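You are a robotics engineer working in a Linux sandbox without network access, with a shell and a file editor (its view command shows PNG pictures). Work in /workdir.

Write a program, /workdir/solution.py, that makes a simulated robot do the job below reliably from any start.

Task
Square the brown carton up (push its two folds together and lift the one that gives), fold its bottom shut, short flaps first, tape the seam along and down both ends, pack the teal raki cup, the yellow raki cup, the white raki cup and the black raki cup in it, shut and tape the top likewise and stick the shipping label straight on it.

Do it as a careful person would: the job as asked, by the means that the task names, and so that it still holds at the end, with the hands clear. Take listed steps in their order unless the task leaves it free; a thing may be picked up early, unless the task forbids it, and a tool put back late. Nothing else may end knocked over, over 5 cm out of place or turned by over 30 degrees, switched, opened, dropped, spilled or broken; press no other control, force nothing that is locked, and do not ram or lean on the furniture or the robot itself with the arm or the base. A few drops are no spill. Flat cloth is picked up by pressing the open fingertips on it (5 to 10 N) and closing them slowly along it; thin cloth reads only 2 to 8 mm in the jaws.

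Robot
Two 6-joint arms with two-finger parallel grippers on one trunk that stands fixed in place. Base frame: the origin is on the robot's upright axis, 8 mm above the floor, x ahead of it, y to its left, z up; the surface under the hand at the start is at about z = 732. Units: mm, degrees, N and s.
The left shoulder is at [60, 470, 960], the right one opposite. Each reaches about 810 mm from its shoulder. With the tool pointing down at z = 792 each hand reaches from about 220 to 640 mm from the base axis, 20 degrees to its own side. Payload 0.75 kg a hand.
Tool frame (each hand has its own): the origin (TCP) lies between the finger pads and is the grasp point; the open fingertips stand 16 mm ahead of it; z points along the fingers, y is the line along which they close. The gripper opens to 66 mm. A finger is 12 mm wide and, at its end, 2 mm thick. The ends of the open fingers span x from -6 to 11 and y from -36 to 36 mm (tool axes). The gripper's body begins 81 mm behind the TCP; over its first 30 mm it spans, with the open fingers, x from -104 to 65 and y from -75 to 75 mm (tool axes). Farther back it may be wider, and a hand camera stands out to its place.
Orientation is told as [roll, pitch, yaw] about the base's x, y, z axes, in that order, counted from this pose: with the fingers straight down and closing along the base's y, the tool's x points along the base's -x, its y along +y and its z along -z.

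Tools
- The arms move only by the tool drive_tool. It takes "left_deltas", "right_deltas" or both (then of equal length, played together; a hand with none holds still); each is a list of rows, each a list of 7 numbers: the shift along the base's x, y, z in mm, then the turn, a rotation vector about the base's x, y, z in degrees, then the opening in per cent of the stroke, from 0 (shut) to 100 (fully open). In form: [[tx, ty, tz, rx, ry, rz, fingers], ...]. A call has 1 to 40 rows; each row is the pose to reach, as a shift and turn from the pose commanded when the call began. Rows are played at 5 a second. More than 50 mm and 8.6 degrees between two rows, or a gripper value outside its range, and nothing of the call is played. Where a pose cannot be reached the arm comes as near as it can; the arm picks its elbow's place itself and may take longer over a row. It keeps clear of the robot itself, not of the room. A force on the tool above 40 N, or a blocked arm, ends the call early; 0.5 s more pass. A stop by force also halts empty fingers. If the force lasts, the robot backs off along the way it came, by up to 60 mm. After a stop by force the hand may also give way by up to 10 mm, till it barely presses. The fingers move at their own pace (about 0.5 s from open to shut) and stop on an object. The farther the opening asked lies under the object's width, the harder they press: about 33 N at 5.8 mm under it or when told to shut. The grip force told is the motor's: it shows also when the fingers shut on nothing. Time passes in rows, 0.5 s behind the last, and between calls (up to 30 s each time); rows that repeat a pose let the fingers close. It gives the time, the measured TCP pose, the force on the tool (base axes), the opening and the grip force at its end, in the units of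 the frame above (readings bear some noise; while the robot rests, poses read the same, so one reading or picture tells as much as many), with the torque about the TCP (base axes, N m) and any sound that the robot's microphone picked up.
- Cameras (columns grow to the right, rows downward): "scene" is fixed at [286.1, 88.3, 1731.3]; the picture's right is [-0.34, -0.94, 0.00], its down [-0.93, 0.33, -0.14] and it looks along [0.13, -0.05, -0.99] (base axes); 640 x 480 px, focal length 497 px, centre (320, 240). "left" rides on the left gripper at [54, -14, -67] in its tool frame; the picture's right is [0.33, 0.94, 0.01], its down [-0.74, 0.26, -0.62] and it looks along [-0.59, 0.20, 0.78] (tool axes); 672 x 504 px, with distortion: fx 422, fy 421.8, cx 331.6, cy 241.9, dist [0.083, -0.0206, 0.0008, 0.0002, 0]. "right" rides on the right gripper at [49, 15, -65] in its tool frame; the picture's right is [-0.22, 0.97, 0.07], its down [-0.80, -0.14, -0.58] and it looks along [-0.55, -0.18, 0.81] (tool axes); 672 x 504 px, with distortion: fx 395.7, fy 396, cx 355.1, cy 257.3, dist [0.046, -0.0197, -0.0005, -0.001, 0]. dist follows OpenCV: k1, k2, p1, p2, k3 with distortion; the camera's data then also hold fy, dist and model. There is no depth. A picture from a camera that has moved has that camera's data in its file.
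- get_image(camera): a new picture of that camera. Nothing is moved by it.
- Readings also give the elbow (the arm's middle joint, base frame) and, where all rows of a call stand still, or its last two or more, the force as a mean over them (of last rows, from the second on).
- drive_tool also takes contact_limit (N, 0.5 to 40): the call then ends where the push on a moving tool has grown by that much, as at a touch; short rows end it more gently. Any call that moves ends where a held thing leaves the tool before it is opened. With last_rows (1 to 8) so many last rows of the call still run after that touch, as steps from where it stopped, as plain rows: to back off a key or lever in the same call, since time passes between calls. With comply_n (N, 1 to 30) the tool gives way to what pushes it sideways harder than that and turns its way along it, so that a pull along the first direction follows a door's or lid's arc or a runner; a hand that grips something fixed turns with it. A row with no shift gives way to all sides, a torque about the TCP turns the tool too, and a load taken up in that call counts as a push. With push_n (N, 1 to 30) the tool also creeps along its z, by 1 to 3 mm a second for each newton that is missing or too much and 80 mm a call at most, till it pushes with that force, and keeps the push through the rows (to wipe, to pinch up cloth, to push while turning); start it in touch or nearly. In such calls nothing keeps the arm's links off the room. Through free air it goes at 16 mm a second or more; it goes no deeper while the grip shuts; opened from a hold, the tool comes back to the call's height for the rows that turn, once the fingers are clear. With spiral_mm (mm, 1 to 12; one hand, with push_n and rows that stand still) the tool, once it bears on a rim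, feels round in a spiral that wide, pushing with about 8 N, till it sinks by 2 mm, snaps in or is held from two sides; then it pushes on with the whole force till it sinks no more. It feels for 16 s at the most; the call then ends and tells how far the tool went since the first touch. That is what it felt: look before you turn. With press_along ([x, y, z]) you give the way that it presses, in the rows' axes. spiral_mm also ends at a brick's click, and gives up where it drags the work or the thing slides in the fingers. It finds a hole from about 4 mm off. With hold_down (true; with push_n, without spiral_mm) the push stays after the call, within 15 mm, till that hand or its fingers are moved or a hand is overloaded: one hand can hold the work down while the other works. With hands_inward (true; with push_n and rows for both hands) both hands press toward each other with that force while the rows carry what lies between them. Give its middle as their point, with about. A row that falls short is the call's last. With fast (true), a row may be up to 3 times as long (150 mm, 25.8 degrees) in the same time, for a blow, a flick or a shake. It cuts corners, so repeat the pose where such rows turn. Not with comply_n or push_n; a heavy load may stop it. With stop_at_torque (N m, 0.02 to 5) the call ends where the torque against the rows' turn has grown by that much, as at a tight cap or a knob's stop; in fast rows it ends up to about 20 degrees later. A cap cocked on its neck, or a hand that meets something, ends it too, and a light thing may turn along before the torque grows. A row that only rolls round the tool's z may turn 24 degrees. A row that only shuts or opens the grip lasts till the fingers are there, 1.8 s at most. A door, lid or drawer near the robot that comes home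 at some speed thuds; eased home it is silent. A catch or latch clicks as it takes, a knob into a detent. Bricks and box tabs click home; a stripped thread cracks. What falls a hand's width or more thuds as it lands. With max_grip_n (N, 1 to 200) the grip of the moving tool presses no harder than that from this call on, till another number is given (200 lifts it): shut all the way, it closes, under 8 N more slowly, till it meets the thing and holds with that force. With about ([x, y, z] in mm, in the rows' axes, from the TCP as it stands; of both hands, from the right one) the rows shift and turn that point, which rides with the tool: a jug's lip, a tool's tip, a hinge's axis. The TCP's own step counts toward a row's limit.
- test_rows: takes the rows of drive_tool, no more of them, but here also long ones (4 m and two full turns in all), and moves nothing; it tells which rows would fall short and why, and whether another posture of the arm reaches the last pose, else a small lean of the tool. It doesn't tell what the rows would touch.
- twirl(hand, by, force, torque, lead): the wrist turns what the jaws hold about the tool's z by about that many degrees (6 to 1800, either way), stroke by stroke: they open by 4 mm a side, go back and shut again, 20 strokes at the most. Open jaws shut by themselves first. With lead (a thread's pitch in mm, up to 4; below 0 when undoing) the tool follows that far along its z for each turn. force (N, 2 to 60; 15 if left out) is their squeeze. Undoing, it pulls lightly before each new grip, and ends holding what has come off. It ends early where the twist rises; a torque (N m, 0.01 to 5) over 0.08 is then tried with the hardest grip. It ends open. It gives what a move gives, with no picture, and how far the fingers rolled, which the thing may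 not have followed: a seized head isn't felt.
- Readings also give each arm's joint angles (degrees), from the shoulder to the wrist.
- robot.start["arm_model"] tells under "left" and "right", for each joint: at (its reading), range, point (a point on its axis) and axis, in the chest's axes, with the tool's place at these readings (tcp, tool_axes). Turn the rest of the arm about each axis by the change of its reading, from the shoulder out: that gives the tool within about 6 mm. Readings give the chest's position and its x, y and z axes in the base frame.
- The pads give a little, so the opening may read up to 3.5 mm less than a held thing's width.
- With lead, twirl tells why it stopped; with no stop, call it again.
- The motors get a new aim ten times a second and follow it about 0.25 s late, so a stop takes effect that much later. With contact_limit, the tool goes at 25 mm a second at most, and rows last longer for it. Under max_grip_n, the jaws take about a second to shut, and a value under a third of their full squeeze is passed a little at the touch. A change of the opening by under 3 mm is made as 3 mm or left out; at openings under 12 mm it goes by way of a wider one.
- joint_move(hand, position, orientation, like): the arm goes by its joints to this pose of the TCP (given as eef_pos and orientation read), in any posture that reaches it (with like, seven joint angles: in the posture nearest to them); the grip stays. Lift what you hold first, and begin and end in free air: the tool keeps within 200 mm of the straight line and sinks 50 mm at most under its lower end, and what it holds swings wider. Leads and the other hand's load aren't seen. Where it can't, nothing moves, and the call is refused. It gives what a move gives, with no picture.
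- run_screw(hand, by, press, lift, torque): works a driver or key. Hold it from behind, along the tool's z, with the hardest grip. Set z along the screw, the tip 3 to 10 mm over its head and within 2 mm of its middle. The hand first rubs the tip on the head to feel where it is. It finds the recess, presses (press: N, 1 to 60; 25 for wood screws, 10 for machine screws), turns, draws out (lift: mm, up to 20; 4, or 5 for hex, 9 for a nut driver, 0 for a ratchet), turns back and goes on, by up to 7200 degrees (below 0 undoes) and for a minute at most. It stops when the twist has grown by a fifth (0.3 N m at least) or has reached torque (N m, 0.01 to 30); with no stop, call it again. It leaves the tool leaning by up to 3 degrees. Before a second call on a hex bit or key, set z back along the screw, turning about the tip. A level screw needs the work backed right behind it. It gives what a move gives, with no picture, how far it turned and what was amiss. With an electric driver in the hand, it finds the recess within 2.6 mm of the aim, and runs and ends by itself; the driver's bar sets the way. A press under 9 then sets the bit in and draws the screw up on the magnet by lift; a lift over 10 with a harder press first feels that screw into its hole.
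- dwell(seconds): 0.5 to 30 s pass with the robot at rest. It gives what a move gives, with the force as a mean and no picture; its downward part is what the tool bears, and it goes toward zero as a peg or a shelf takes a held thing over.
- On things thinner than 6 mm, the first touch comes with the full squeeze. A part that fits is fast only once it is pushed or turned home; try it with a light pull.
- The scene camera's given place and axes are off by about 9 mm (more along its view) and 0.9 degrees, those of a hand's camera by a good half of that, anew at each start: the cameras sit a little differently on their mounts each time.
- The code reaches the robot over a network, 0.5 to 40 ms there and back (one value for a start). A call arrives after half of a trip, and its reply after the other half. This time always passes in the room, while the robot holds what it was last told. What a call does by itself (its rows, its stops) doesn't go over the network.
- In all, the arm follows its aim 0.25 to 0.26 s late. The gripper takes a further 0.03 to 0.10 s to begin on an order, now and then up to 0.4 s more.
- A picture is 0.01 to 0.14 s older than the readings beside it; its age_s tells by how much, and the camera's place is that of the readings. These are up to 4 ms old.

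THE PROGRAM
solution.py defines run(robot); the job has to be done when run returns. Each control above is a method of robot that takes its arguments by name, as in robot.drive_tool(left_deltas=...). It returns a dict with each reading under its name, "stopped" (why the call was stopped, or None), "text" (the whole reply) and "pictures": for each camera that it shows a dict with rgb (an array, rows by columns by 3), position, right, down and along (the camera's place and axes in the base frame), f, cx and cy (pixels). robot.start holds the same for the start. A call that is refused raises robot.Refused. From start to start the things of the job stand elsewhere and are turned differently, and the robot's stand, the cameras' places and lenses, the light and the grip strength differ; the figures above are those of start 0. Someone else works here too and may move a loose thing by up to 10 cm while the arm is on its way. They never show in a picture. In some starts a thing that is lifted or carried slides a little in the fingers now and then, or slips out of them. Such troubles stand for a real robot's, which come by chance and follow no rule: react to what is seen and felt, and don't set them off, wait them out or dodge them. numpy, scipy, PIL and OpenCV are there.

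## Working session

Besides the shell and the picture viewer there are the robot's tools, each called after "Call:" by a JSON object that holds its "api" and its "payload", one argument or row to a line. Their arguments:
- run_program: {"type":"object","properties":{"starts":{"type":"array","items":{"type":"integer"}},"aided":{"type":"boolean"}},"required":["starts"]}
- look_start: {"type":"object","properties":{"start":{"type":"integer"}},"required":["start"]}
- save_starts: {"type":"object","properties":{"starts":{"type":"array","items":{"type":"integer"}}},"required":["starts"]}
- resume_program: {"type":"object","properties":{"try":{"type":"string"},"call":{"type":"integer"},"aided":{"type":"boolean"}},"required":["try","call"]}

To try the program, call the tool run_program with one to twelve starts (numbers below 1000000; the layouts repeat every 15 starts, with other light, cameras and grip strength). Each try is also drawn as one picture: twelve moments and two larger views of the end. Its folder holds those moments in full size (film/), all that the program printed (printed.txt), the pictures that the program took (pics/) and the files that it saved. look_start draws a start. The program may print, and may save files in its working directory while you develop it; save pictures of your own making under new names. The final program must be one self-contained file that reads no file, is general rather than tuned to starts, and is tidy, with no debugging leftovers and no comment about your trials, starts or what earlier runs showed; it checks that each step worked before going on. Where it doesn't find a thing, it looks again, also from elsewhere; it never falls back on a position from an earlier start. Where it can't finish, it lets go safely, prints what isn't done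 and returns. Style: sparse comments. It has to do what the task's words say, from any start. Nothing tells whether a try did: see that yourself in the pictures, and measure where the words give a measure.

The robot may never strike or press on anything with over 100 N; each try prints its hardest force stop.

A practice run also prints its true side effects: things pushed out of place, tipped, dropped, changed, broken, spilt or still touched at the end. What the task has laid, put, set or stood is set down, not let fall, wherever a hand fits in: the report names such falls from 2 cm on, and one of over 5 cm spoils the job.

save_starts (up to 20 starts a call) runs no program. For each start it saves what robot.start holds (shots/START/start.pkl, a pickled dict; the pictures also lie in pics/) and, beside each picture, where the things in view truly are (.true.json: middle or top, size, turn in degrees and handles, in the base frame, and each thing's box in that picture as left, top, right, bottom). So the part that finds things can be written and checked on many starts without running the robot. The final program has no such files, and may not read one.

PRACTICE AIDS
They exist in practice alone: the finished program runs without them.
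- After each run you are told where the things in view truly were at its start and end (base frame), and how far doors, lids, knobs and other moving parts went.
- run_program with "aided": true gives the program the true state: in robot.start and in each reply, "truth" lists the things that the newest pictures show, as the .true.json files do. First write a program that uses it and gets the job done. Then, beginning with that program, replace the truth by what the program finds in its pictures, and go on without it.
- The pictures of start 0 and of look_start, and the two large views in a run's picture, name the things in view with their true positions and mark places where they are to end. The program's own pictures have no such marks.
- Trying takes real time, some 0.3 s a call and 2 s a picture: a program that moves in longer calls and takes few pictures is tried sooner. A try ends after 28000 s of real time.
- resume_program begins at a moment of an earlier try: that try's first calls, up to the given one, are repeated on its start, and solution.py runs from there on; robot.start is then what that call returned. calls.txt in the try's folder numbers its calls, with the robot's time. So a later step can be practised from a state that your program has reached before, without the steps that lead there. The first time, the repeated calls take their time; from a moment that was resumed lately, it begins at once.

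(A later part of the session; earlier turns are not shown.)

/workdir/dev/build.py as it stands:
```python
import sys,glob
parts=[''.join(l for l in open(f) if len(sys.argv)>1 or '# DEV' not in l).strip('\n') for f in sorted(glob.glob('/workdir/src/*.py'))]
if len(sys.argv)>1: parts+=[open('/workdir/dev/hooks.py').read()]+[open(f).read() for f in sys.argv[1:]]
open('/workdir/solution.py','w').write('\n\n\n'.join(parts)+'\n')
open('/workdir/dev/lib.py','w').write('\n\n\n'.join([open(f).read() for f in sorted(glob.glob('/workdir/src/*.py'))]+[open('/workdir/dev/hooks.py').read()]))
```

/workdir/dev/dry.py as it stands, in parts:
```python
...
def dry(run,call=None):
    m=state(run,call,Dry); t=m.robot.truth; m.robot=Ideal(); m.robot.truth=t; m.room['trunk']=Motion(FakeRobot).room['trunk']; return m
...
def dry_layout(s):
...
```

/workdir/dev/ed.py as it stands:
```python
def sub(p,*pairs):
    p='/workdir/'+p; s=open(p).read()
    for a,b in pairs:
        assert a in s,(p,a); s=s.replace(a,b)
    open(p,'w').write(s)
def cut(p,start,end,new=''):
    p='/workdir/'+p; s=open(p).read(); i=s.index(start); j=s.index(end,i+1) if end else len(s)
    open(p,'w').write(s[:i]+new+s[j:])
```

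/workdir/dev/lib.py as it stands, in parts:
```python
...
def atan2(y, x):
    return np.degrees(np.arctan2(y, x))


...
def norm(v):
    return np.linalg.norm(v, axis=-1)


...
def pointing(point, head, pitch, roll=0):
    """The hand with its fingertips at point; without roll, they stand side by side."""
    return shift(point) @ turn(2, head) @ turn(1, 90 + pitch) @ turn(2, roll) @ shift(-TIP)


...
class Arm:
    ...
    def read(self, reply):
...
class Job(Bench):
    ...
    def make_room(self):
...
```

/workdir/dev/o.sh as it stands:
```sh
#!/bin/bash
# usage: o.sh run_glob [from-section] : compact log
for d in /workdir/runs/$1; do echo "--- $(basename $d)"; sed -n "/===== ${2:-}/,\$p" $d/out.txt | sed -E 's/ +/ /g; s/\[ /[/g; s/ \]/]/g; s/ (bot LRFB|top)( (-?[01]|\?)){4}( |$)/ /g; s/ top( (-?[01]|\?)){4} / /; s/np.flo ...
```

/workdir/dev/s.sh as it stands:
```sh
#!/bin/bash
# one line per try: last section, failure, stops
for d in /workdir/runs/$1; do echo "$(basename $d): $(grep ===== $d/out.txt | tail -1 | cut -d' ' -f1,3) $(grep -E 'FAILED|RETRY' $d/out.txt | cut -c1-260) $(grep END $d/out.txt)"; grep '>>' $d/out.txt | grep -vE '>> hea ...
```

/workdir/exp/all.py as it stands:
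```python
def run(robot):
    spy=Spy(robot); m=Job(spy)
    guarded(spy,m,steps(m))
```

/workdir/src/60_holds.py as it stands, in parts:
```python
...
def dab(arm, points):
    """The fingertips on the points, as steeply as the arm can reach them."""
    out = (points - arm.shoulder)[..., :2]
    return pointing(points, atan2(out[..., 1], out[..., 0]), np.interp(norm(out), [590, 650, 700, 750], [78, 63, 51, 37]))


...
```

```bash
cd /workdir && cat > /tmp/t1.py <<'EOF'
exec(open('/workdir/dev/dry.py').read())
def mk(sg):
    def dab(arm, points):
        out = (points - arm.shoulder)[..., :2]
        return pointing(points, atan2(out[..., 1], out[..., 0]), np.interp(norm(out), [590, 650, 710], [78, 63, 49]),sg*(arm.sign>0))
    return dab
for s in (0,1,2,5,6,8,10,11,13):
  for sg in (90,-90):
    lib.dab=mk(sg)
    m=dry_layout(s); out=[]
    mv=m.move
    def move(*legs,**k):
        if sys._getframe(1).f_code.co_name=='drag' and k.get('step')==8: out.append([(int(np.degrees(np.arcsin(-l.poses[:,2,2])).min())) for l in legs])
        return mv(*legs,**k)
    m.move=move
    try: m.make_room()
    except Failed as e: print(e)
    print(s,sg,out)
EOF
python3 /tmp/t1.py | grep -v tight
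```

```text
0 90 [[78, 54]]
0 -90 [[78, 54]]
1 90 [[78, 55]]
1 -90 [[78, 55]]
2 90 [[78, 53], [78, 75]]
2 -90 [[78, 53], [78, 54]]
5 90 [[78, 76]]
5 -90 [[58, 71], [78, 78]]
6 90 [[78, 61]]
6 -90 [[78, 61]]
8 90 [[78, 58]]
8 -90 [[78, 58]]
10 90 [[78, 60]]
10 -90 [[78, 62], [78, 77]]
11 90 [[78, 64]]
11 -90 [[78, 64]]
13 90 [[78, 51]]
13 -90 [[78, 51]]
```

```bash
cd /workdir && cat > /tmp/e.py <<'EOF'
import sys; sys.path.insert(0,'/workdir/dev')
from ed import *
sub('src/60_holds.py',('''    return pointing(points, atan2(out[..., 1], out[..., 0]), np.interp(norm(out), [590, 650, 700, 750], [78, 63, 51, 37]))''','''    pitch = np.interp(norm(out), [590, 650, 710], [78, 63, 49])
    return pointing(points, atan2(out[..., 1], out[..., 0]), pitch, 90 * arm.sign)'''))
EOF
python3 /tmp/e.py; python3 dev/build.py exp/all.py; cat > /tmp/t1.py <<'EOF'
exec(open('/workdir/dev/dry.py').read())
for s in range(15):
    m=dry_layout(s); out=[]
    mv=m.move
    def move(*legs,**k):
        if sys._getframe(1).f_code.co_name=='drag' and k.get('step')==8: out.append([(int(np.degrees(np.arcsin(-l.poses[:,2,2])).min())) for l in legs])
        return mv(*legs,**k)
    m.move=move
    try: m.make_room()
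    except Failed as e: print(e)
    print(s,out,end='; ')
EOF
python3 /tmp/t1.py | sed 's/  tight.*//' | tr -d '\n'
```

```text
0 [[78, 54]]; 1 [[78, 55]]; 2 [[78, 53], [78, 75]]; 3 [[78, 72]]; 4 [[78, 78]]; 5 [[78, 73]]; 6 [[78, 61]]; 7 [[78, 78]]; 8 [[78, 58]]; 9 [[78, 78]]; 10 [[78, 60]]; 11 [[78, 64]]; 12 [[78, 65]]; 13 [[78, 51]]; 14 [[78, 78]]; 
```

Call:
{"api": "run_program", "payload": {
  "starts": [30,32,33,34],
  "aided": true
}}

```text
start 30: the program ran to its end; ended at 681 s after 275 calls; force stops 0; side effects: pk carton left bottom is still touched; pk carton right bottom is still touched; picture: runs/091_start30/film.png
truly, at the start (base frame, mm): brown carton middle [459.0, 319.0, 734.0], turned -112.0 degrees; teal raki cup middle [612.0, 187.0, 757.0], turned 126.0 degrees; brown carton inside top [422.0, 334.0, 805.0], turned -112.0 degrees; yellow raki cup middle [536.0, -60.0, 757.0], turned 58.0 degrees; white raki cup middle [313.0, -170.0, 757.0], turned 67.0 degrees; black raki cup middle [346.0, 64.0, 757.0], turned 167.0 degrees; shipping label middle [425.0, -184.0, 807.0], turned -102.0 degrees; brown carton left wall middle [469.0, 342.0, 740.0], turned to 2.0 degrees (shut 90.0, open 0.0); brown carton left bottom flap middle [397.0, 371.0, 740.0], turned to 0.0 degrees (shut 90.0, open 0.0); brown carton front bottom flap middle [384.0, 349.0, 734.0], turned to 0.0 degrees (shut 90.0, open 0.0); brown carton back wall middle [406.0, 189.0, 742.0], turned to 178.0 degrees (shut 90.0, open 0.0); brown carton back bottom flap middle [331.0, 220.0, 742.0], turned to 0.0 degrees (shut 90.0, open 0.0); brown carton left top flap middle [540.0, 313.0, 740.0], turned to 0.0 degrees (shut 90.0, open 0.0); brown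 carton front top flap middle [534.0, 288.0, 734.0], turned to 0.0 degrees (shut 90.0, open 0.0); label feeder middle [451.0, -189.0, 769.0], turned -102.0 degrees; brown carton right wall middle [397.0, 166.0, 736.0], turned to 2.0 degrees (shut 90.0, open 0.0)
truly, at the end (base frame, mm): brown carton middle [319.0, 92.0, 848.0], turned -100.0 degrees; teal raki cup middle [318.0, 461.0, 758.0], turned -172.0 degrees; brown carton inside top [390.0, 79.0, 888.0], turned -100.0 degrees; yellow raki cup middle [536.0, -60.0, 757.0], turned 58.0 degrees; white raki cup middle [313.0, -170.0, 757.0], turned 67.0 degrees; black raki cup middle [322.0, -260.0, 757.0], turned 99.0 degrees; shipping label middle [425.0, -184.0, 807.0], turned -102.0 degrees; brown carton right bottom flap middle [379.0, 15.0, 880.0], turned to 106.9 degrees (shut 90.0, open 0.0); brown carton left bottom flap middle [399.0, 139.0, 880.0], turned to 105.9 degrees (shut 90.0, open 0.0); brown carton front bottom flap middle [318.0, 92.0, 930.0], turned to -1.3 degrees (shut 90.0, open 0.0); brown carton back bottom flap middle [460.0, 62.0, 930.0], turned to -1.1 degrees (shut 90.0, open 0.0); brown carton back wall middle [459.0, 62.0, 848.0], turned to 92.1 degrees (shut 90.0, open 0.0); brown carton right wall middle [372.0, -18.0, 848.0], turned to 87.9 degrees (shut 90.0, open 0.0); brown carton left wall middle [406.0, 172.0, 848.0], turned to 87.9 degrees (shut 90.0, open 0.0); brown carton front top flap middle [320.0, 92.0, 767.0], turned to 1.7 degrees (shut 90.0, open 0.0); brown carton back top flap middle [459.0, 62.0, 767.0], turned to 0.3 degrees (shut 90.0, open 0.0)
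truly, parts that move: brown carton left wall turns from 90 (shut) to 0 (open) degrees: 2 at the start, 2 to 135 on the way, 87.9 at the end; brown carton left bottom flap turns from 90 (shut) to 0 (open) degrees: 0 at the start, 0 to 108.7 on the way, 105.9 at the end; brown carton front bottom flap turns from 90 (shut) to 0 (open) degrees: 0 at the start, -1.3 to 1.2 on the way, -1.3 at the end; brown carton back wall turns from 90 (shut) to 0 (open) degrees: 178 at the start, 45 to 178 on the way, 92.1 at the end; brown carton back bottom flap turns from 90 (shut) to 0 (open) degrees: 0 at the start, -3.2 to 3.3 on the way, -1.1 at the end; brown carton left top flap turns from 90 (shut) to 0 (open) degrees: 0 at the start, 0 to 0 on the way, -0 at the end; brown carton front top flap turns from 90 (shut) to 0 (open) degrees: 0 at the start, 0 to 1.7 on the way, 1.7 at the end; brown carton right wall turns from 90 (shut) to 0 (open) degrees: 2 at the start, 2 to 90.8 on the way, 87.9 at the end

start 32: the program ran to its end; ended at 1208 s after 515 calls; force stops 0; side effects: none; picture: runs/091_start32/film.png
truly, at the start (base frame, mm): teal raki cup middle [293.0, -21.0, 759.0], turned 92.0 degrees; brown carton inside top [313.0, 207.0, 807.0], turned -17.0 degrees; yellow raki cup middle [289.0, 57.0, 759.0], turned -7.0 degrees; white raki cup middle [538.0, -15.0, 759.0], turned -163.0 degrees; black raki cup middle [279.0, -201.0, 759.0], turned -142.0 degrees; shipping label middle [467.0, -158.0, 809.0], turned -69.0 degrees; brown carton back bottom flap middle [435.0, 126.0, 744.0], turned to 0.0 degrees (shut 90.0, open 0.0); brown carton back wall middle [459.0, 204.0, 744.0], turned to 178.0 degrees (shut 90.0, open 0.0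); brown carton front bottom flap middle [301.0, 167.0, 735.0], turned to -0.0 degrees (shut 90.0, open 0.0); brown carton left bottom flap middle [278.0, 178.0, 742.0], turned to 0.0 degrees (shut 90.0, open 0.0); brown carton left wall middle [301.0, 252.0, 742.0], turned to 2.0 degrees (shut 90.0, open 0.0); brown carton right bottom flap middle [460.0, 123.0, 738.0], turned to -0.0 degrees (shut 90.0, open 0.0); label feeder middle [491.0, -148.0, 771.0], turned -69.0 degrees; brown carton back top flap middle [482.0, 282.0, 744.0], turned to 0.0 degrees (shut 90.0, open 0.0); brown carton left top flap middle [323.0, 326.0, 742.0], turned to 0.0 degrees (shut 90.0, open 0.0); brown carton front top flap middle [348.0, 322.0, 735.0], turned to -0.0 degrees (shut 90.0, open 0.0)
truly, at the end (base frame, mm): brown carton middle [425.0, -19.0, 781.0], turned -104.0 degrees; teal raki cup middle [396.0, 22.0, 766.0], turned 9.0 degrees; brown carton inside top [355.0, -1.0, 741.0], turned -104.0 degrees; yellow raki cup middle [380.0, -48.0, 766.0], turned -54.0 degrees; white raki cup middle [637.0, -105.0, 757.0], turned 128.0 degrees; black raki cup middle [279.0, -201.0, 759.0], turned -142.0 degrees; shipping label middle [467.0, -158.0, 809.0], turned -69.0 degrees; label feeder middle [491.0, -148.0, 771.0], turned -69.0 degrees; brown carton front top flap middle [428.0, -19.0, 862.0], turned to -4.6 degrees (shut 90.0, open 0.0); brown carton right top flap middle [332.0, -96.0, 858.0], turned to 0.0 degrees (shut 90.0, open 0.0); brown carton right wall middle [331.0, -96.0, 781.0], turned to 89.2 degrees (shut 90.0, open 0.0); brown carton front bottom flap middle [390.0, -10.0, 735.0], turned to 90.1 degrees (shut 90.0, open 0.0); brown carton left top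 flap middle [378.0, 92.0, 858.0], turned to 0.4 degrees (shut 90.0, open 0.0); brown carton right bottom flap middle [340.0, -62.0, 739.0], turned to 89.8 degrees (shut 90.0, open 0.0); brown carton left wall middle [378.0, 92.0, 781.0], turned to 89.2 degrees (shut 90.0, open 0.0); brown carton back top flap middle [286.0, 14.0, 862.0], turned to 1.3 degrees (shut 90.0, open 0.0)
truly, parts that move: brown carton back bottom flap turns from 90 (shut) to 0 (open) degrees: 0 at the start, -9.3 to 90.3 on the way, 90.1 at the end; brown carton back wall turns from 90 (shut) to 0 (open) degrees: 178 at the start, 45 to 178 on the way, 90.8 at the end; brown carton front bottom flap turns from 90 (shut) to 0 (open) degrees: -0 at the start, -1.5 to 90.3 on the way, 90.1 at the end; brown carton left bottom flap turns from 90 (shut) to 0 (open) degrees: 0 at the start, 0 to 104.6 on the way, 89.8 at the end; brown carton left wall turns from 90 (shut) to 0 (open) degrees: 2 at the start, 2 to 135 on the way, 89.2 at the end; brown carton right bottom flap turns from 90 (shut) to 0 (open) degrees: -0 at the start, -0.1 to 105.8 on the way, 89.8 at the end; brown carton back top flap turns from 90 (shut) to 0 (open) degrees: 0 at the start, 0 to 4.2 on the way, 1.3 at the end; brown carton left top flap turns from 90 (shut) to 0 (open) degrees: 0 at the start, 0 to 0.5 on the way, 0.4 at the end

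start 33: the program ran to its end; ended at 604 s after 255 calls; force stops 0; side effects: pk carton left bottom is still touched; pk carton right bottom is still touched; picture: runs/091_start33/film.png
truly, at the start (base frame, mm): teal raki cup middle [430.0, -141.0, 765.0], turned 25.0 degrees; brown carton inside top [432.0, 160.0, 813.0], turned -95.0 degrees; yellow raki cup middle [452.0, -264.0, 765.0], turned 112.0 degrees; white raki cup middle [488.0, -180.0, 765.0], turned 62.0 degrees; black raki cup middle [478.0, -359.0, 765.0], turned 111.0 degrees; shipping label middle [593.0, -312.0, 815.0], turned -50.0 degrees; brown carton back bottom flap middle [377.0, 25.0, 750.0], turned to 0.0 degrees (shut 90.0, open 0.0); brown carton right bottom flap middle [379.0, -1.0, 744.0], turned to -0.0 degrees (shut 90.0, open 0.0); label feeder middle [613.0, -295.0, 777.0], turned -50.0 degrees; brown carton back wall middle [458.0, 17.0, 750.0], turned to 178.0 degrees (shut 90.0, open 0.0); brown carton front bottom flap middle [390.0, 164.0, 741.0], turned to -0.0 degrees (shut 90.0, open 0.0); brown carton right wall middle [456.0, -8.0, 744.0], turned to 2.0 degrees (shut 90.0, open 0.0); brown carton left bottom flap middle [397.0, 189.0, 748.0], turned to 0.0 degrees (shut 90.0, open 0.0); brown carton right top flap middle [533.0, -15.0, 744.0], turned to -0.0 degrees (shut 90.0, open 0.0); brown carton left wall middle [474.0, 181.0, 748.0], turned to 2.0 degrees (shut 90.0, open 0.0); brown carton back top flap middle [539.0, 9.0, 750.0], turned to 0.0 degrees (shut 90.0, open 0.0)
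truly, at the end (base frame, mm): brown carton middle [323.0, 87.0, 856.0], turned -101.0 degrees; teal raki cup middle [380.0, -225.0, 765.0], turned 25.0 degrees; brown carton inside top [393.0, 74.0, 896.0], turned -101.0 degrees; yellow raki cup middle [452.0, -264.0, 765.0], turned 112.0 degrees; white raki cup middle [488.0, -180.0, 765.0], turned 62.0 degrees; black raki cup middle [478.0, -359.0, 765.0], turned 111.0 degrees; shipping label middle [593.0, -312.0, 815.0], turned -50.0 degrees; brown carton right bottom flap middle [382.0, 10.0, 888.0], turned to 105.2 degrees (shut 90.0, open 0.0); brown carton left bottom flap middle [403.0, 133.0, 889.0], turned to 103.7 degrees (shut 90.0, open 0.0); brown carton front bottom flap middle [322.0, 87.0, 937.0], turned to -1.1 degrees (shut 90.0, open 0.0); brown carton back bottom flap middle [466.0, 55.0, 937.0], turned to -4.9 degrees (shut 90.0, open 0.0); brown carton back wall middle [463.0, 55.0, 856.0], turned to 92.1 degrees (shut 90.0, open 0.0); brown carton right wall middle [375.0, -24.0, 856.0], turned to 87.9 degrees (shut 90.0, open 0.0); brown carton left wall middle [411.0, 166.0, 856.0], turned to 87.9 degrees (shut 90.0, open 0.0); brown carton front top flap middle [323.0, 87.0, 775.0], turned to 1.5 degrees (shut 90.0, open 0.0); brown carton back top flap middle [462.0, 55.0, 775.0], turned to 0.4 degrees (shut 90.0, open 0.0)
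truly, parts that move: brown carton back bottom flap turns from 90 (shut) to 0 (open) degrees: 0 at the start, -7 to 0.5 on the way, -4.9 at the end; brown carton right bottom flap turns from 90 (shut) to 0 (open) degrees: -0 at the start, -0 to 105.6 on the way, 105.2 at the end; brown carton back wall turns from 90 (shut) to 0 (open) degrees: 178 at the start, 45 to 178 on the way, 92.1 at the end; brown carton front bottom flap turns from 90 (shut) to 0 (open) degrees: -0 at the start, -3.5 to 0.6 on the way, -1.1 at the end; brown carton right wall turns from 90 (shut) to 0 (open) degrees: 2 at the start, 2 to 91.3 on the way, 87.9 at the end; brown carton left bottom flap turns from 90 (shut) to 0 (open) degrees: 0 at the start, 0 to 106.5 on the way, 103.7 at the end; brown carton right top flap turns from 90 (shut) to 0 (open) degrees: -0 at the start, -0.1 to -0 on the way, -0.1 at the end; brown carton left wall turns from 90 (shut) to 0 (open) degrees: 2 at the start, 2 to 135 on the way, 87.9 at the end

start 34: the program ran to its end; ended at 761 s after 339 calls; force stops 0; side effects: none; picture: runs/091_start34/film.png
truly, at the start (base frame, mm): brown carton middle [362.0, 152.0, 734.0], turned -87.0 degrees; teal raki cup middle [313.0, -239.0, 757.0], turned 135.0 degrees; brown carton inside top [322.0, 150.0, 805.0], turned -87.0 degrees; yellow raki cup middle [393.0, -349.0, 757.0], turned -101.0 degrees; white raki cup middle [561.0, -103.0, 757.0], turned 135.0 degrees; black raki cup middle [435.0, -173.0, 757.0], turned -135.0 degrees; shipping label middle [575.0, -321.0, 807.0], turned -57.0 degrees; label feeder middle [597.0, -307.0, 769.0], turned -57.0 degrees; brown carton back wall middle [370.0, 12.0, 743.0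], turned to 178.0 degrees (shut 90.0, open 0.0); brown carton back bottom flap middle [289.0, 8.0, 743.0], turned to 0.0 degrees (shut 90.0, open 0.0); brown carton left wall middle [361.0, 177.0, 740.0], turned to 2.0 degrees (shut 90.0, open 0.0); brown carton back top flap middle [451.0, 17.0, 743.0], turned to 0.0 degrees (shut 90.0, open 0.0); brown carton front bottom flap middle [281.0, 148.0, 734.0], turned to 0.0 degrees (shut 90.0, open 0.0); brown carton left bottom flap middle [283.0, 173.0, 740.0], turned to 0.0 degrees (shut 90.0, open 0.0); brown carton front top flap middle [443.0, 157.0, 734.0], turned to 0.0 degrees (shut 90.0, open 0.0); brown carton left top flap middle [438.0, 182.0, 740.0], turned to 0.0 degrees (shut 90.0, open 0.0)
truly, at the end (base frame, mm): brown carton middle [341.0, 135.0, 848.0], turned -134.0 degrees; teal raki cup middle [313.0, -239.0, 757.0], turned 135.0 degrees; brown carton inside top [393.0, 85.0, 888.0], turned -134.0 degrees; yellow raki cup middle [393.0, -349.0, 757.0], turned -101.0 degrees; white raki cup middle [554.0, -138.0, 757.0], turned 135.0 degrees; black raki cup middle [435.0, -173.0, 757.0], turned -135.0 degrees; shipping label middle [575.0, -321.0, 807.0], turned -57.0 degrees; red tape gun middle [404.0, 389.0, 761.0], turned 14.0 degrees; clay leaf middle [352.0, 567.0, 760.0], turned -56.0 degrees; brown carton left wall middle [460.0, 154.0, 848.0], turned to 89.7 degrees (shut 90.0, open 0.0); slate slab middle [366.0, 623.0, 744.0], turned -84.0 degrees; brown carton left bottom flap middle [435.0, 128.0, 892.0], turned to 86.8 degrees (shut 90.0, open 0.0); brown carton front bottom flap middle [361.0, 116.0, 917.0], turned to 49.3 degrees (shut 90.0, open 0.0); brown carton left top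 flap middle [460.0, 154.0, 771.0], turned to -0.0 degrees (shut 90.0, open 0.0); brown carton front top flap middle [342.0, 134.0, 767.0], turned to 0.9 degrees (shut 90.0, open 0.0); brown carton back bottom flap middle [425.0, 53.0, 917.0], turned to 49.2 degrees (shut 90.0, open 0.0)
truly, parts that move: brown carton back wall turns from 90 (shut) to 0 (open) degrees: 178 at the start, 45 to 178 on the way, 90.2 at the end; brown carton back bottom flap turns from 90 (shut) to 0 (open) degrees: 0 at the start, -11.5 to 90.3 on the way, 49.2 at the end; brown carton left wall turns from 90 (shut) to 0 (open) degrees: 2 at the start, 2 to 135 on the way, 89.7 at the end; brown carton back top flap turns from 90 (shut) to 0 (open) degrees: 0 at the start, -4.5 to 1.9 on the way, -4.1 at the end; brown carton front bottom flap turns from 90 (shut) to 0 (open) degrees: 0 at the start, 0 to 90.3 on the way, 49.3 at the end; brown carton left bottom flap turns from 90 (shut) to 0 (open) degrees: 0 at the start, 0 to 105.5 on the way, 86.8 at the end; brown carton front top flap turns from 90 (shut) to 0 (open) degrees: 0 at the start, 0 to 1.3 on the way, 0.9 at the end; brown carton left top flap turns from 90 (shut) to 0 (open) degrees: 0 at the start, 0 to 0 on the way, -0 at the end
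```

```bash
cd /workdir; dev/s.sh '091_*'
```

```text
091_start30: #271 long #274 FAILED a long flap was missed ['fold_long_flaps1682', 'take1659'] #275 END t 680.6 cpu 40
091_start32: #479 pack #514 FAILED stopped in row 7 (right hand): the held thing left the tool; the commanded pose is now the measured one ['pack1393', 'shift_cup1382', 'reach468', 'go461', 'play413'] #515 END t 1207.7 cpu 61
#514 >> heard: thud | stopped in row 7 (right hand): the held thing left the tool; the commanded pose is now the measured one
091_start33: #251 long #254 FAILED a long flap was missed ['fold_long_flaps1682', 'take1659'] #255 END t 603.6 cpu 38
091_start34: #291 tape #338 FAILED the gun does not stay in its place ['tape1723', 'take_gun1413', 'approach1212'] #339 END t 759.0 cpu 66
```

```bash
cd /workdir && dev/o.sh '091_start3[03]' stand | cut -c1-190; dev/o.sh '091_start34' tape | cut -c1-150 | head -8; dev/o.sh '091_start32' stand | cut -c1-190 | sed -n '1,32p'; dev/o.sh '091_start32' pack | tail -6
```

```text
--- 091_start30
#223 ===== stand t 531.7
#229 close in 0.94
#233 led wall 80 80 100 [317 101 851][-90 1 -100] L e[0 0 2] F[-3 2 1] w2
#234 down wall 80 80 100 bot LRFB 0 -0 1 3 top -0 ? ? 2 [325 100 853][-92 0 -99] L e[9 3 16] F[3 2 13] w2
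#250 carton [387 72 845][0 0 -100] 80 [23 2 2 -1] 0.91 off[-0 -1.6 0.3 -0 0 -0.4] true 80 [1.2 -0 1 0.4]
#250 ===== crease t 600.3
#257 close in 0.87
#258 short wall 80 80 100 [318 101 848][-90 0 -99] L e[1 0 0] F[1 1 1] w22 R e[0 0 0] F[0 0 1] w22
#260 short wall 88 88 92 bot LRFB 109 104 -1 -1 [315 86 848][-90 0 -100] L e[2 2 1] F[0 0 4] w22 R e[2 -2 1] F[1 -1 3] w21
#261 short wall 88 88 92 bot LRFB 56 57 -1 -1 [315 87 848][-90 0 -100] L e[1 0 1] F[0 -2 -1] w22 R e[-1 -1 0] F[2 4 -1] w22
#262 short wall 87 87 93 bot LRFB 108 104 -1 -1 [314 87 848][-90 0 -99] L e[1 1 1] F[0 0 4] w22 R e[1 -2 1] F[-1 0 3] w21
#263 short wall 87 87 93 bot LRFB 57 58 -1 -1 [315 87 848][-90 0 -100] L e[1 0 2] F[0 -1 -2] w22 R e[-1 -1 -1] F[3 4 0] w22
#264 short wall 87 87 93 bot LRFB 57 55 -1 -1 [315 87 848][-90 0 -100] L e[1 -2 3] F[2 -1 0] w22 R e[-2 -1 0] F[2 3 0] w22
#264 ===== hold t 647.5
#267 held wall 87 87 93 bot LRFB 57 99 -1 -1 [317 92 848][-90 0 -99] L e[-1 1 -1] F[-1 0 0] w66 R e[0 1 3] F[0 -1 5] w60
#270 both wall 88 88 92 bot LRFB 106 106 -1 -1 top ? -0 2 0 [318 91 848][-90 0 -100] L e[3 3 -3] F[2 -1 4] w66 R e[-1 1 -1] F[-1 0 2] w60
#271 span wall 88 88 92 bot LRFB 106 107 -1 -1 top ? -0 2 0 [318 91 848][-90 0 -100] L e[2 3 -4] F[1 -1 5] w66 R e[-1 1 0] F[2 2 -1] w60
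#271 ===== long t 674.6
#274 pinch 55 wall 88 88 92 bot LRFB 106 107 -1 -1 top ? -0 2 0 [317 92 848][-90 0 -100] R e[2 -1 0] F[-1 -1 1] w0
#274 FAILED a long flap was missed ['fold_long_flaps1682', 'take1659']
#275 END t 680.6 cpu 40
--- 091_start33
#204 ===== stand t 458.7
#209 close in 0.9
#213 led wall 88 88 92 bot LRFB 0 0 1 -6 [322 81 856][-84 0 -100] L e[-1 0 1] F[-3 2 -1] w2
#214 down wall 87 87 93 [319 83 856][-90 0 -100] L e[2 0 3] F[1 0 2] w2
#230 carton [387 70 858][0 0 -99] 86 [14 2 -2 2] 0.92 off[0.2 -1 0.1 -0 -0 1] true 87 [0.6 0 -4.9 0.4]
#230 ===== crease t 523.7
#237 close in 0.92
#238 short wall 87 87 93 bot LRFB 0 0 1 -5 [319 83 856][-90 0 -100] L e[1 0 1] F[0 0 1] w22 R e[1 0 -1] F[-1 0 1] w22
#240 short wall 88 88 92 bot LRFB 106 104 0 -5 [319 82 856][-90 0 -100] L e[2 2 -2] F[0 -1 4] w22 R e[2 -1 1] F[1 -1 4] w21
#241 short wall 88 88 92 bot LRFB 56 57 0 -5 [319 82 856][-90 0 -100] L e[0 -1 1] F[1 -1 0] w22 R e[-2 -3 -3] F[1 1 0] w22
#242 short wall 88 88 92 bot LRFB 105 106 0 -5 [319 83 856][-90 0 -100] L e[1 1 0] F[1 0 3] w22 R e[0 -1 -1] F[0 -1 3] w21
#243 short wall 88 88 92 bot LRFB 56 56 0 -5 [320 83 856][-90 0 -100] L e[0 0 1] F[1 0 0] w22 R e[-1 -1 -2] F[2 2 0] w22
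#244 short wall 88 88 92 bot LRFB 56 55 0 -5 [320 83 856][-90 0 -100] L e[1 0 2] F[1 -1 -1] w22 R e[0 -1 0] F[2 2 0] w22
#244 ===== hold t 571.2
#247 held wall 88 88 92 bot LRFB 56 102 0 -5 [321 87 856][-90 0 -100] L e[1 1 -1] F[0 0 1] w66 R e[0 2 1] F[0 -1 4] w60
#250 both wall 88 88 92 bot LRFB 103 105 0 -5 top ? -0 2 ? [321 87 856][-90 0 -100] L e[2 3 -4] F[0 -1 4] w66 R e[0 1 0] F[0 0 2] w60
#251 span wall 88 88 92 bot LRFB 104 105 0 -5 top ? ? 2 0 [321 87 856][-90 0 -100] L e[2 3 -5] F[0 0 4] w66 R e[-1 1 0] F[1 2 0] w60
#251 ===== long t 596.9
#254 pinch 42 wall 88 88 92 bot LRFB 104 105 -1 -5 top ? ? 2 0 [321 87 856][-90 0 -101] R e[0 2 1] F[-1 0 0] w0
#254 FAILED a long flap was missed ['fold_long_flaps1682', 'take1659']
#255 END t 603.6 cpu 38
--- 091_start34
#291 ===== tape t 674.8
#295 spot gun 1 [335 352 759][0 0 -167] 0.19 [10.8 4.4 0.3 179.2]
#301 spot gun 2 [323 350 759][0 0 14] 0.46 [-0.4 1.9 0.3 -0.3]
#304 spot gun 1 [330 351 759][0 0 13] 0.19 [6.3 3.4 0.3 -0.9]
#311 spot gun 2 [323 350 759][0 0 14] 0.47 [-0.7 2.1 0.3 -0.3]
#314 spot gun 1 [333 352 759][0 0 -167] 0.19 [9 4 0.3 179]
#320 spot gun 2 [323 350 759][0 0 14] 0.46 [-0.5 2 0.3 -0.3]
--- 091_start32
#251 ===== stand t 547.4
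#256 close in 0.97
#260 led wall 83 83 97 bot LRFB 0 0 1 -8 [324 91 848][-82 0 -99] L e[1 1 2] F[-2 1 0] w2
#261 down wall 84 84 96 [316 93 850][-90 0 -99] L e[1 0 1] F[1 -2 2] w2
#278 carton [385 75 847][0 0 -97] 83 [4 1 -6 1] 0.95 off[3.2 -0.1 0.1 0 0 0.2] true 84 [0.6 0 -6.7 0]
#278 ===== crease t 615.3
#285 close in 0.93
#286 short wall 84 84 96 bot LRFB 0 0 1 -7 [314 94 850][-90 0 -97] L e[1 0 0] F[-1 0 0] w22 R e[-1 1 -1] F[1 1 1] w22
#288 short wall 87 87 93 bot LRFB 105 102 -2 -7 [314 89 850][-90 0 -98] L e[1 2 0] F[1 0 4] w21 R e[2 -1 2] F[2 0 4] w22
#289 short wall 87 87 93 bot LRFB 55 55 -2 -7 [315 89 850][-90 0 -98] L e[0 -1 0] F[0 0 -1] w22 R e[1 -1 1] F[2 2 -1] w22
#290 short wall 87 87 93 bot LRFB 104 102 -2 -7 [316 89 850][-90 0 -98] L e[1 0 0] F[2 1 4] w21 R e[1 -1 2] F[1 0 4] w22
#291 short wall 87 87 93 bot LRFB 55 55 -2 -7 [316 89 850][-90 0 -98] L e[1 0 3] F[2 -2 0] w22 R e[0 -1 0] F[3 3 0] w22
#292 short wall 87 87 93 bot LRFB 55 54 -2 -7 [316 89 850][-90 0 -98] L e[0 0 1] F[1 -1 -2] w22 R e[0 0 0] F[3 2 0] w22
#292 ===== hold t 662.7
#295 held wall 87 87 93 bot LRFB 55 96 -2 -8 [319 97 850][-90 0 -98] L e[0 1 1] F[-2 1 0] w66 R e[1 1 4] F[-2 -1 5] w60
#298 both wall 87 87 93 bot LRFB 102 104 -2 -8 [319 97 850][-90 0 -98] L e[1 2 -4] F[1 0 4] w66 R e[0 1 1] F[-1 0 3] w60
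#299 span wall 87 87 93 bot LRFB 103 105 -2 -8 [319 97 850][-90 0 -98] L e[1 3 -5] F[0 0 4] w66 R e[0 0 0] F[3 2 -1] w60
#299 ===== long t 689.9
#302 pinch 55 wall 87 87 93 bot LRFB 103 105 2 -8 [319 97 850][-90 0 -98] R e[1 -1 0] F[-1 -3 0] w2
#303 long 38 wall 87 87 93 bot LRFB 103 106 31 -8 [319 98 850][-90 0 -97] R e[-1 0 2] F[-4 -6 6] w3
#309 pinch 55 wall 89 89 91 bot LRFB 86 84 36 -6 [315 99 850][-90 0 -96] L e[0 1 -3] F[-1 0 1] w2
#310 long 44 wall 90 90 90 bot LRFB 86 86 36 41 [315 99 850][-90 0 -96] L e[2 3 -1] F[3 0 0] w3
#311 turned wall 90 90 90 bot LRFB 86 86 42 42 [347 142 850][-90 0 -134] L e[0 2 -1] F[-1 2 2] w2 R e[-2 2 1] F[-2 -4 4] w2
#313 long 42 wall 90 90 90 bot LRFB 86 86 42 42 [347 141 850][-90 0 -134] R e[-1 1 0] F[1 1 0] w2
#316 off wall 90 90 90 bot LRFB 86 86 41 42 [347 141 850][-90 0 -134] R e[0 1 1] F[2 2 0] w20
#317 long 52 wall 90 90 90 bot LRFB 87 87 41 49 [348 140 850][-90 0 -134] L e[0 -1 0] F[3 -1 0] w2
#322 off wall 90 90 90 bot LRFB 87 87 44 50 [348 140 850][-90 0 -134] L e[0 1 0] F[1 0 -2] w20
#327 pressed top ? 0 ? 3 [348 140 850][-90 0 -134] R e[2 1 0] F[1 2 16] w28
#343 carton [399 86 847][0 0 -134] 89 [51 85 50 90] 0.97 off[2.6 -1.1 0.1 0 0 0.3] true 90 [49.2 86.7 48.4 86.7]
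#343 ===== tape t 802.6
#348 spot gun 1 [401 582 760][0 0 -29] 0.34 [1.5 1.6 -0.2 -0.4]
#505 packed [38.2 32.5 -15.3] 0 off[2.5 -0.9 0.2 -0 -0 0.4] true 91 [1.3 0 -4.6 0.4]
#510 spot white 1 [608 -246 731][0 0 0] 0.41 [-0.2 -4.1 -0.2 0]
#512 cup white right 15 80 3.3
#514 >> heard: thud | stopped in row 7 (right hand): the held thing left the tool; the commanded pose is now the measured one
#514 FAILED stopped in row 7 (right hand): the held thing left the tool; the commanded pose is now the measured one ['pack1393', 'shift_cup1382', 'reach468', 'go461', 'play413']
#515 END t 1207.7 cpu 61
```

```bash
cd /workdir && wc -l src/* && ls dev exp | head -100
```

```text
  146 src/10_geometry.py
  146 src/20_arm.py
  215 src/25_motion.py
   55 src/30_camera.py
   88 src/35_calibration.py
   54 src/40_carton.py
   97 src/45_vision.py
  167 src/50_things.py
  115 src/60_holds.py
  145 src/70_bench.py
  551 src/80_job.py
    6 src/90_run.py
 1785 total
dev:
__pycache__
base0.py
build.py
cal.pkl
cam.py
ck
data.py
design.py
dry.py
ed.py
errs.py
ex.py
fitarm.py
fitarm2.py
fitflat.py
fitlag.py
grav.py
grid.py
hooks.py
kin.py
lag.py
last.sh
layouts.py
lib.py
mont.py
o.sh
plan_view.py
s.sh
tapeplan.py
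tcal.py
tfind.py
truths.py
why.py
world.py

exp:
all.py
cup.py
flap.py
flip.py
flip2.py
fold.py
gun.py
label.py
label2.py
lag.py
long.py
long2.py
over.py
sq.py
stand.py
still.py
survey.py
tape1.py
tape2.py
tape3.py
tape4.py
tape5.py
tape6.py
tape7.py
tape8.py
tape9.py
x.py
```

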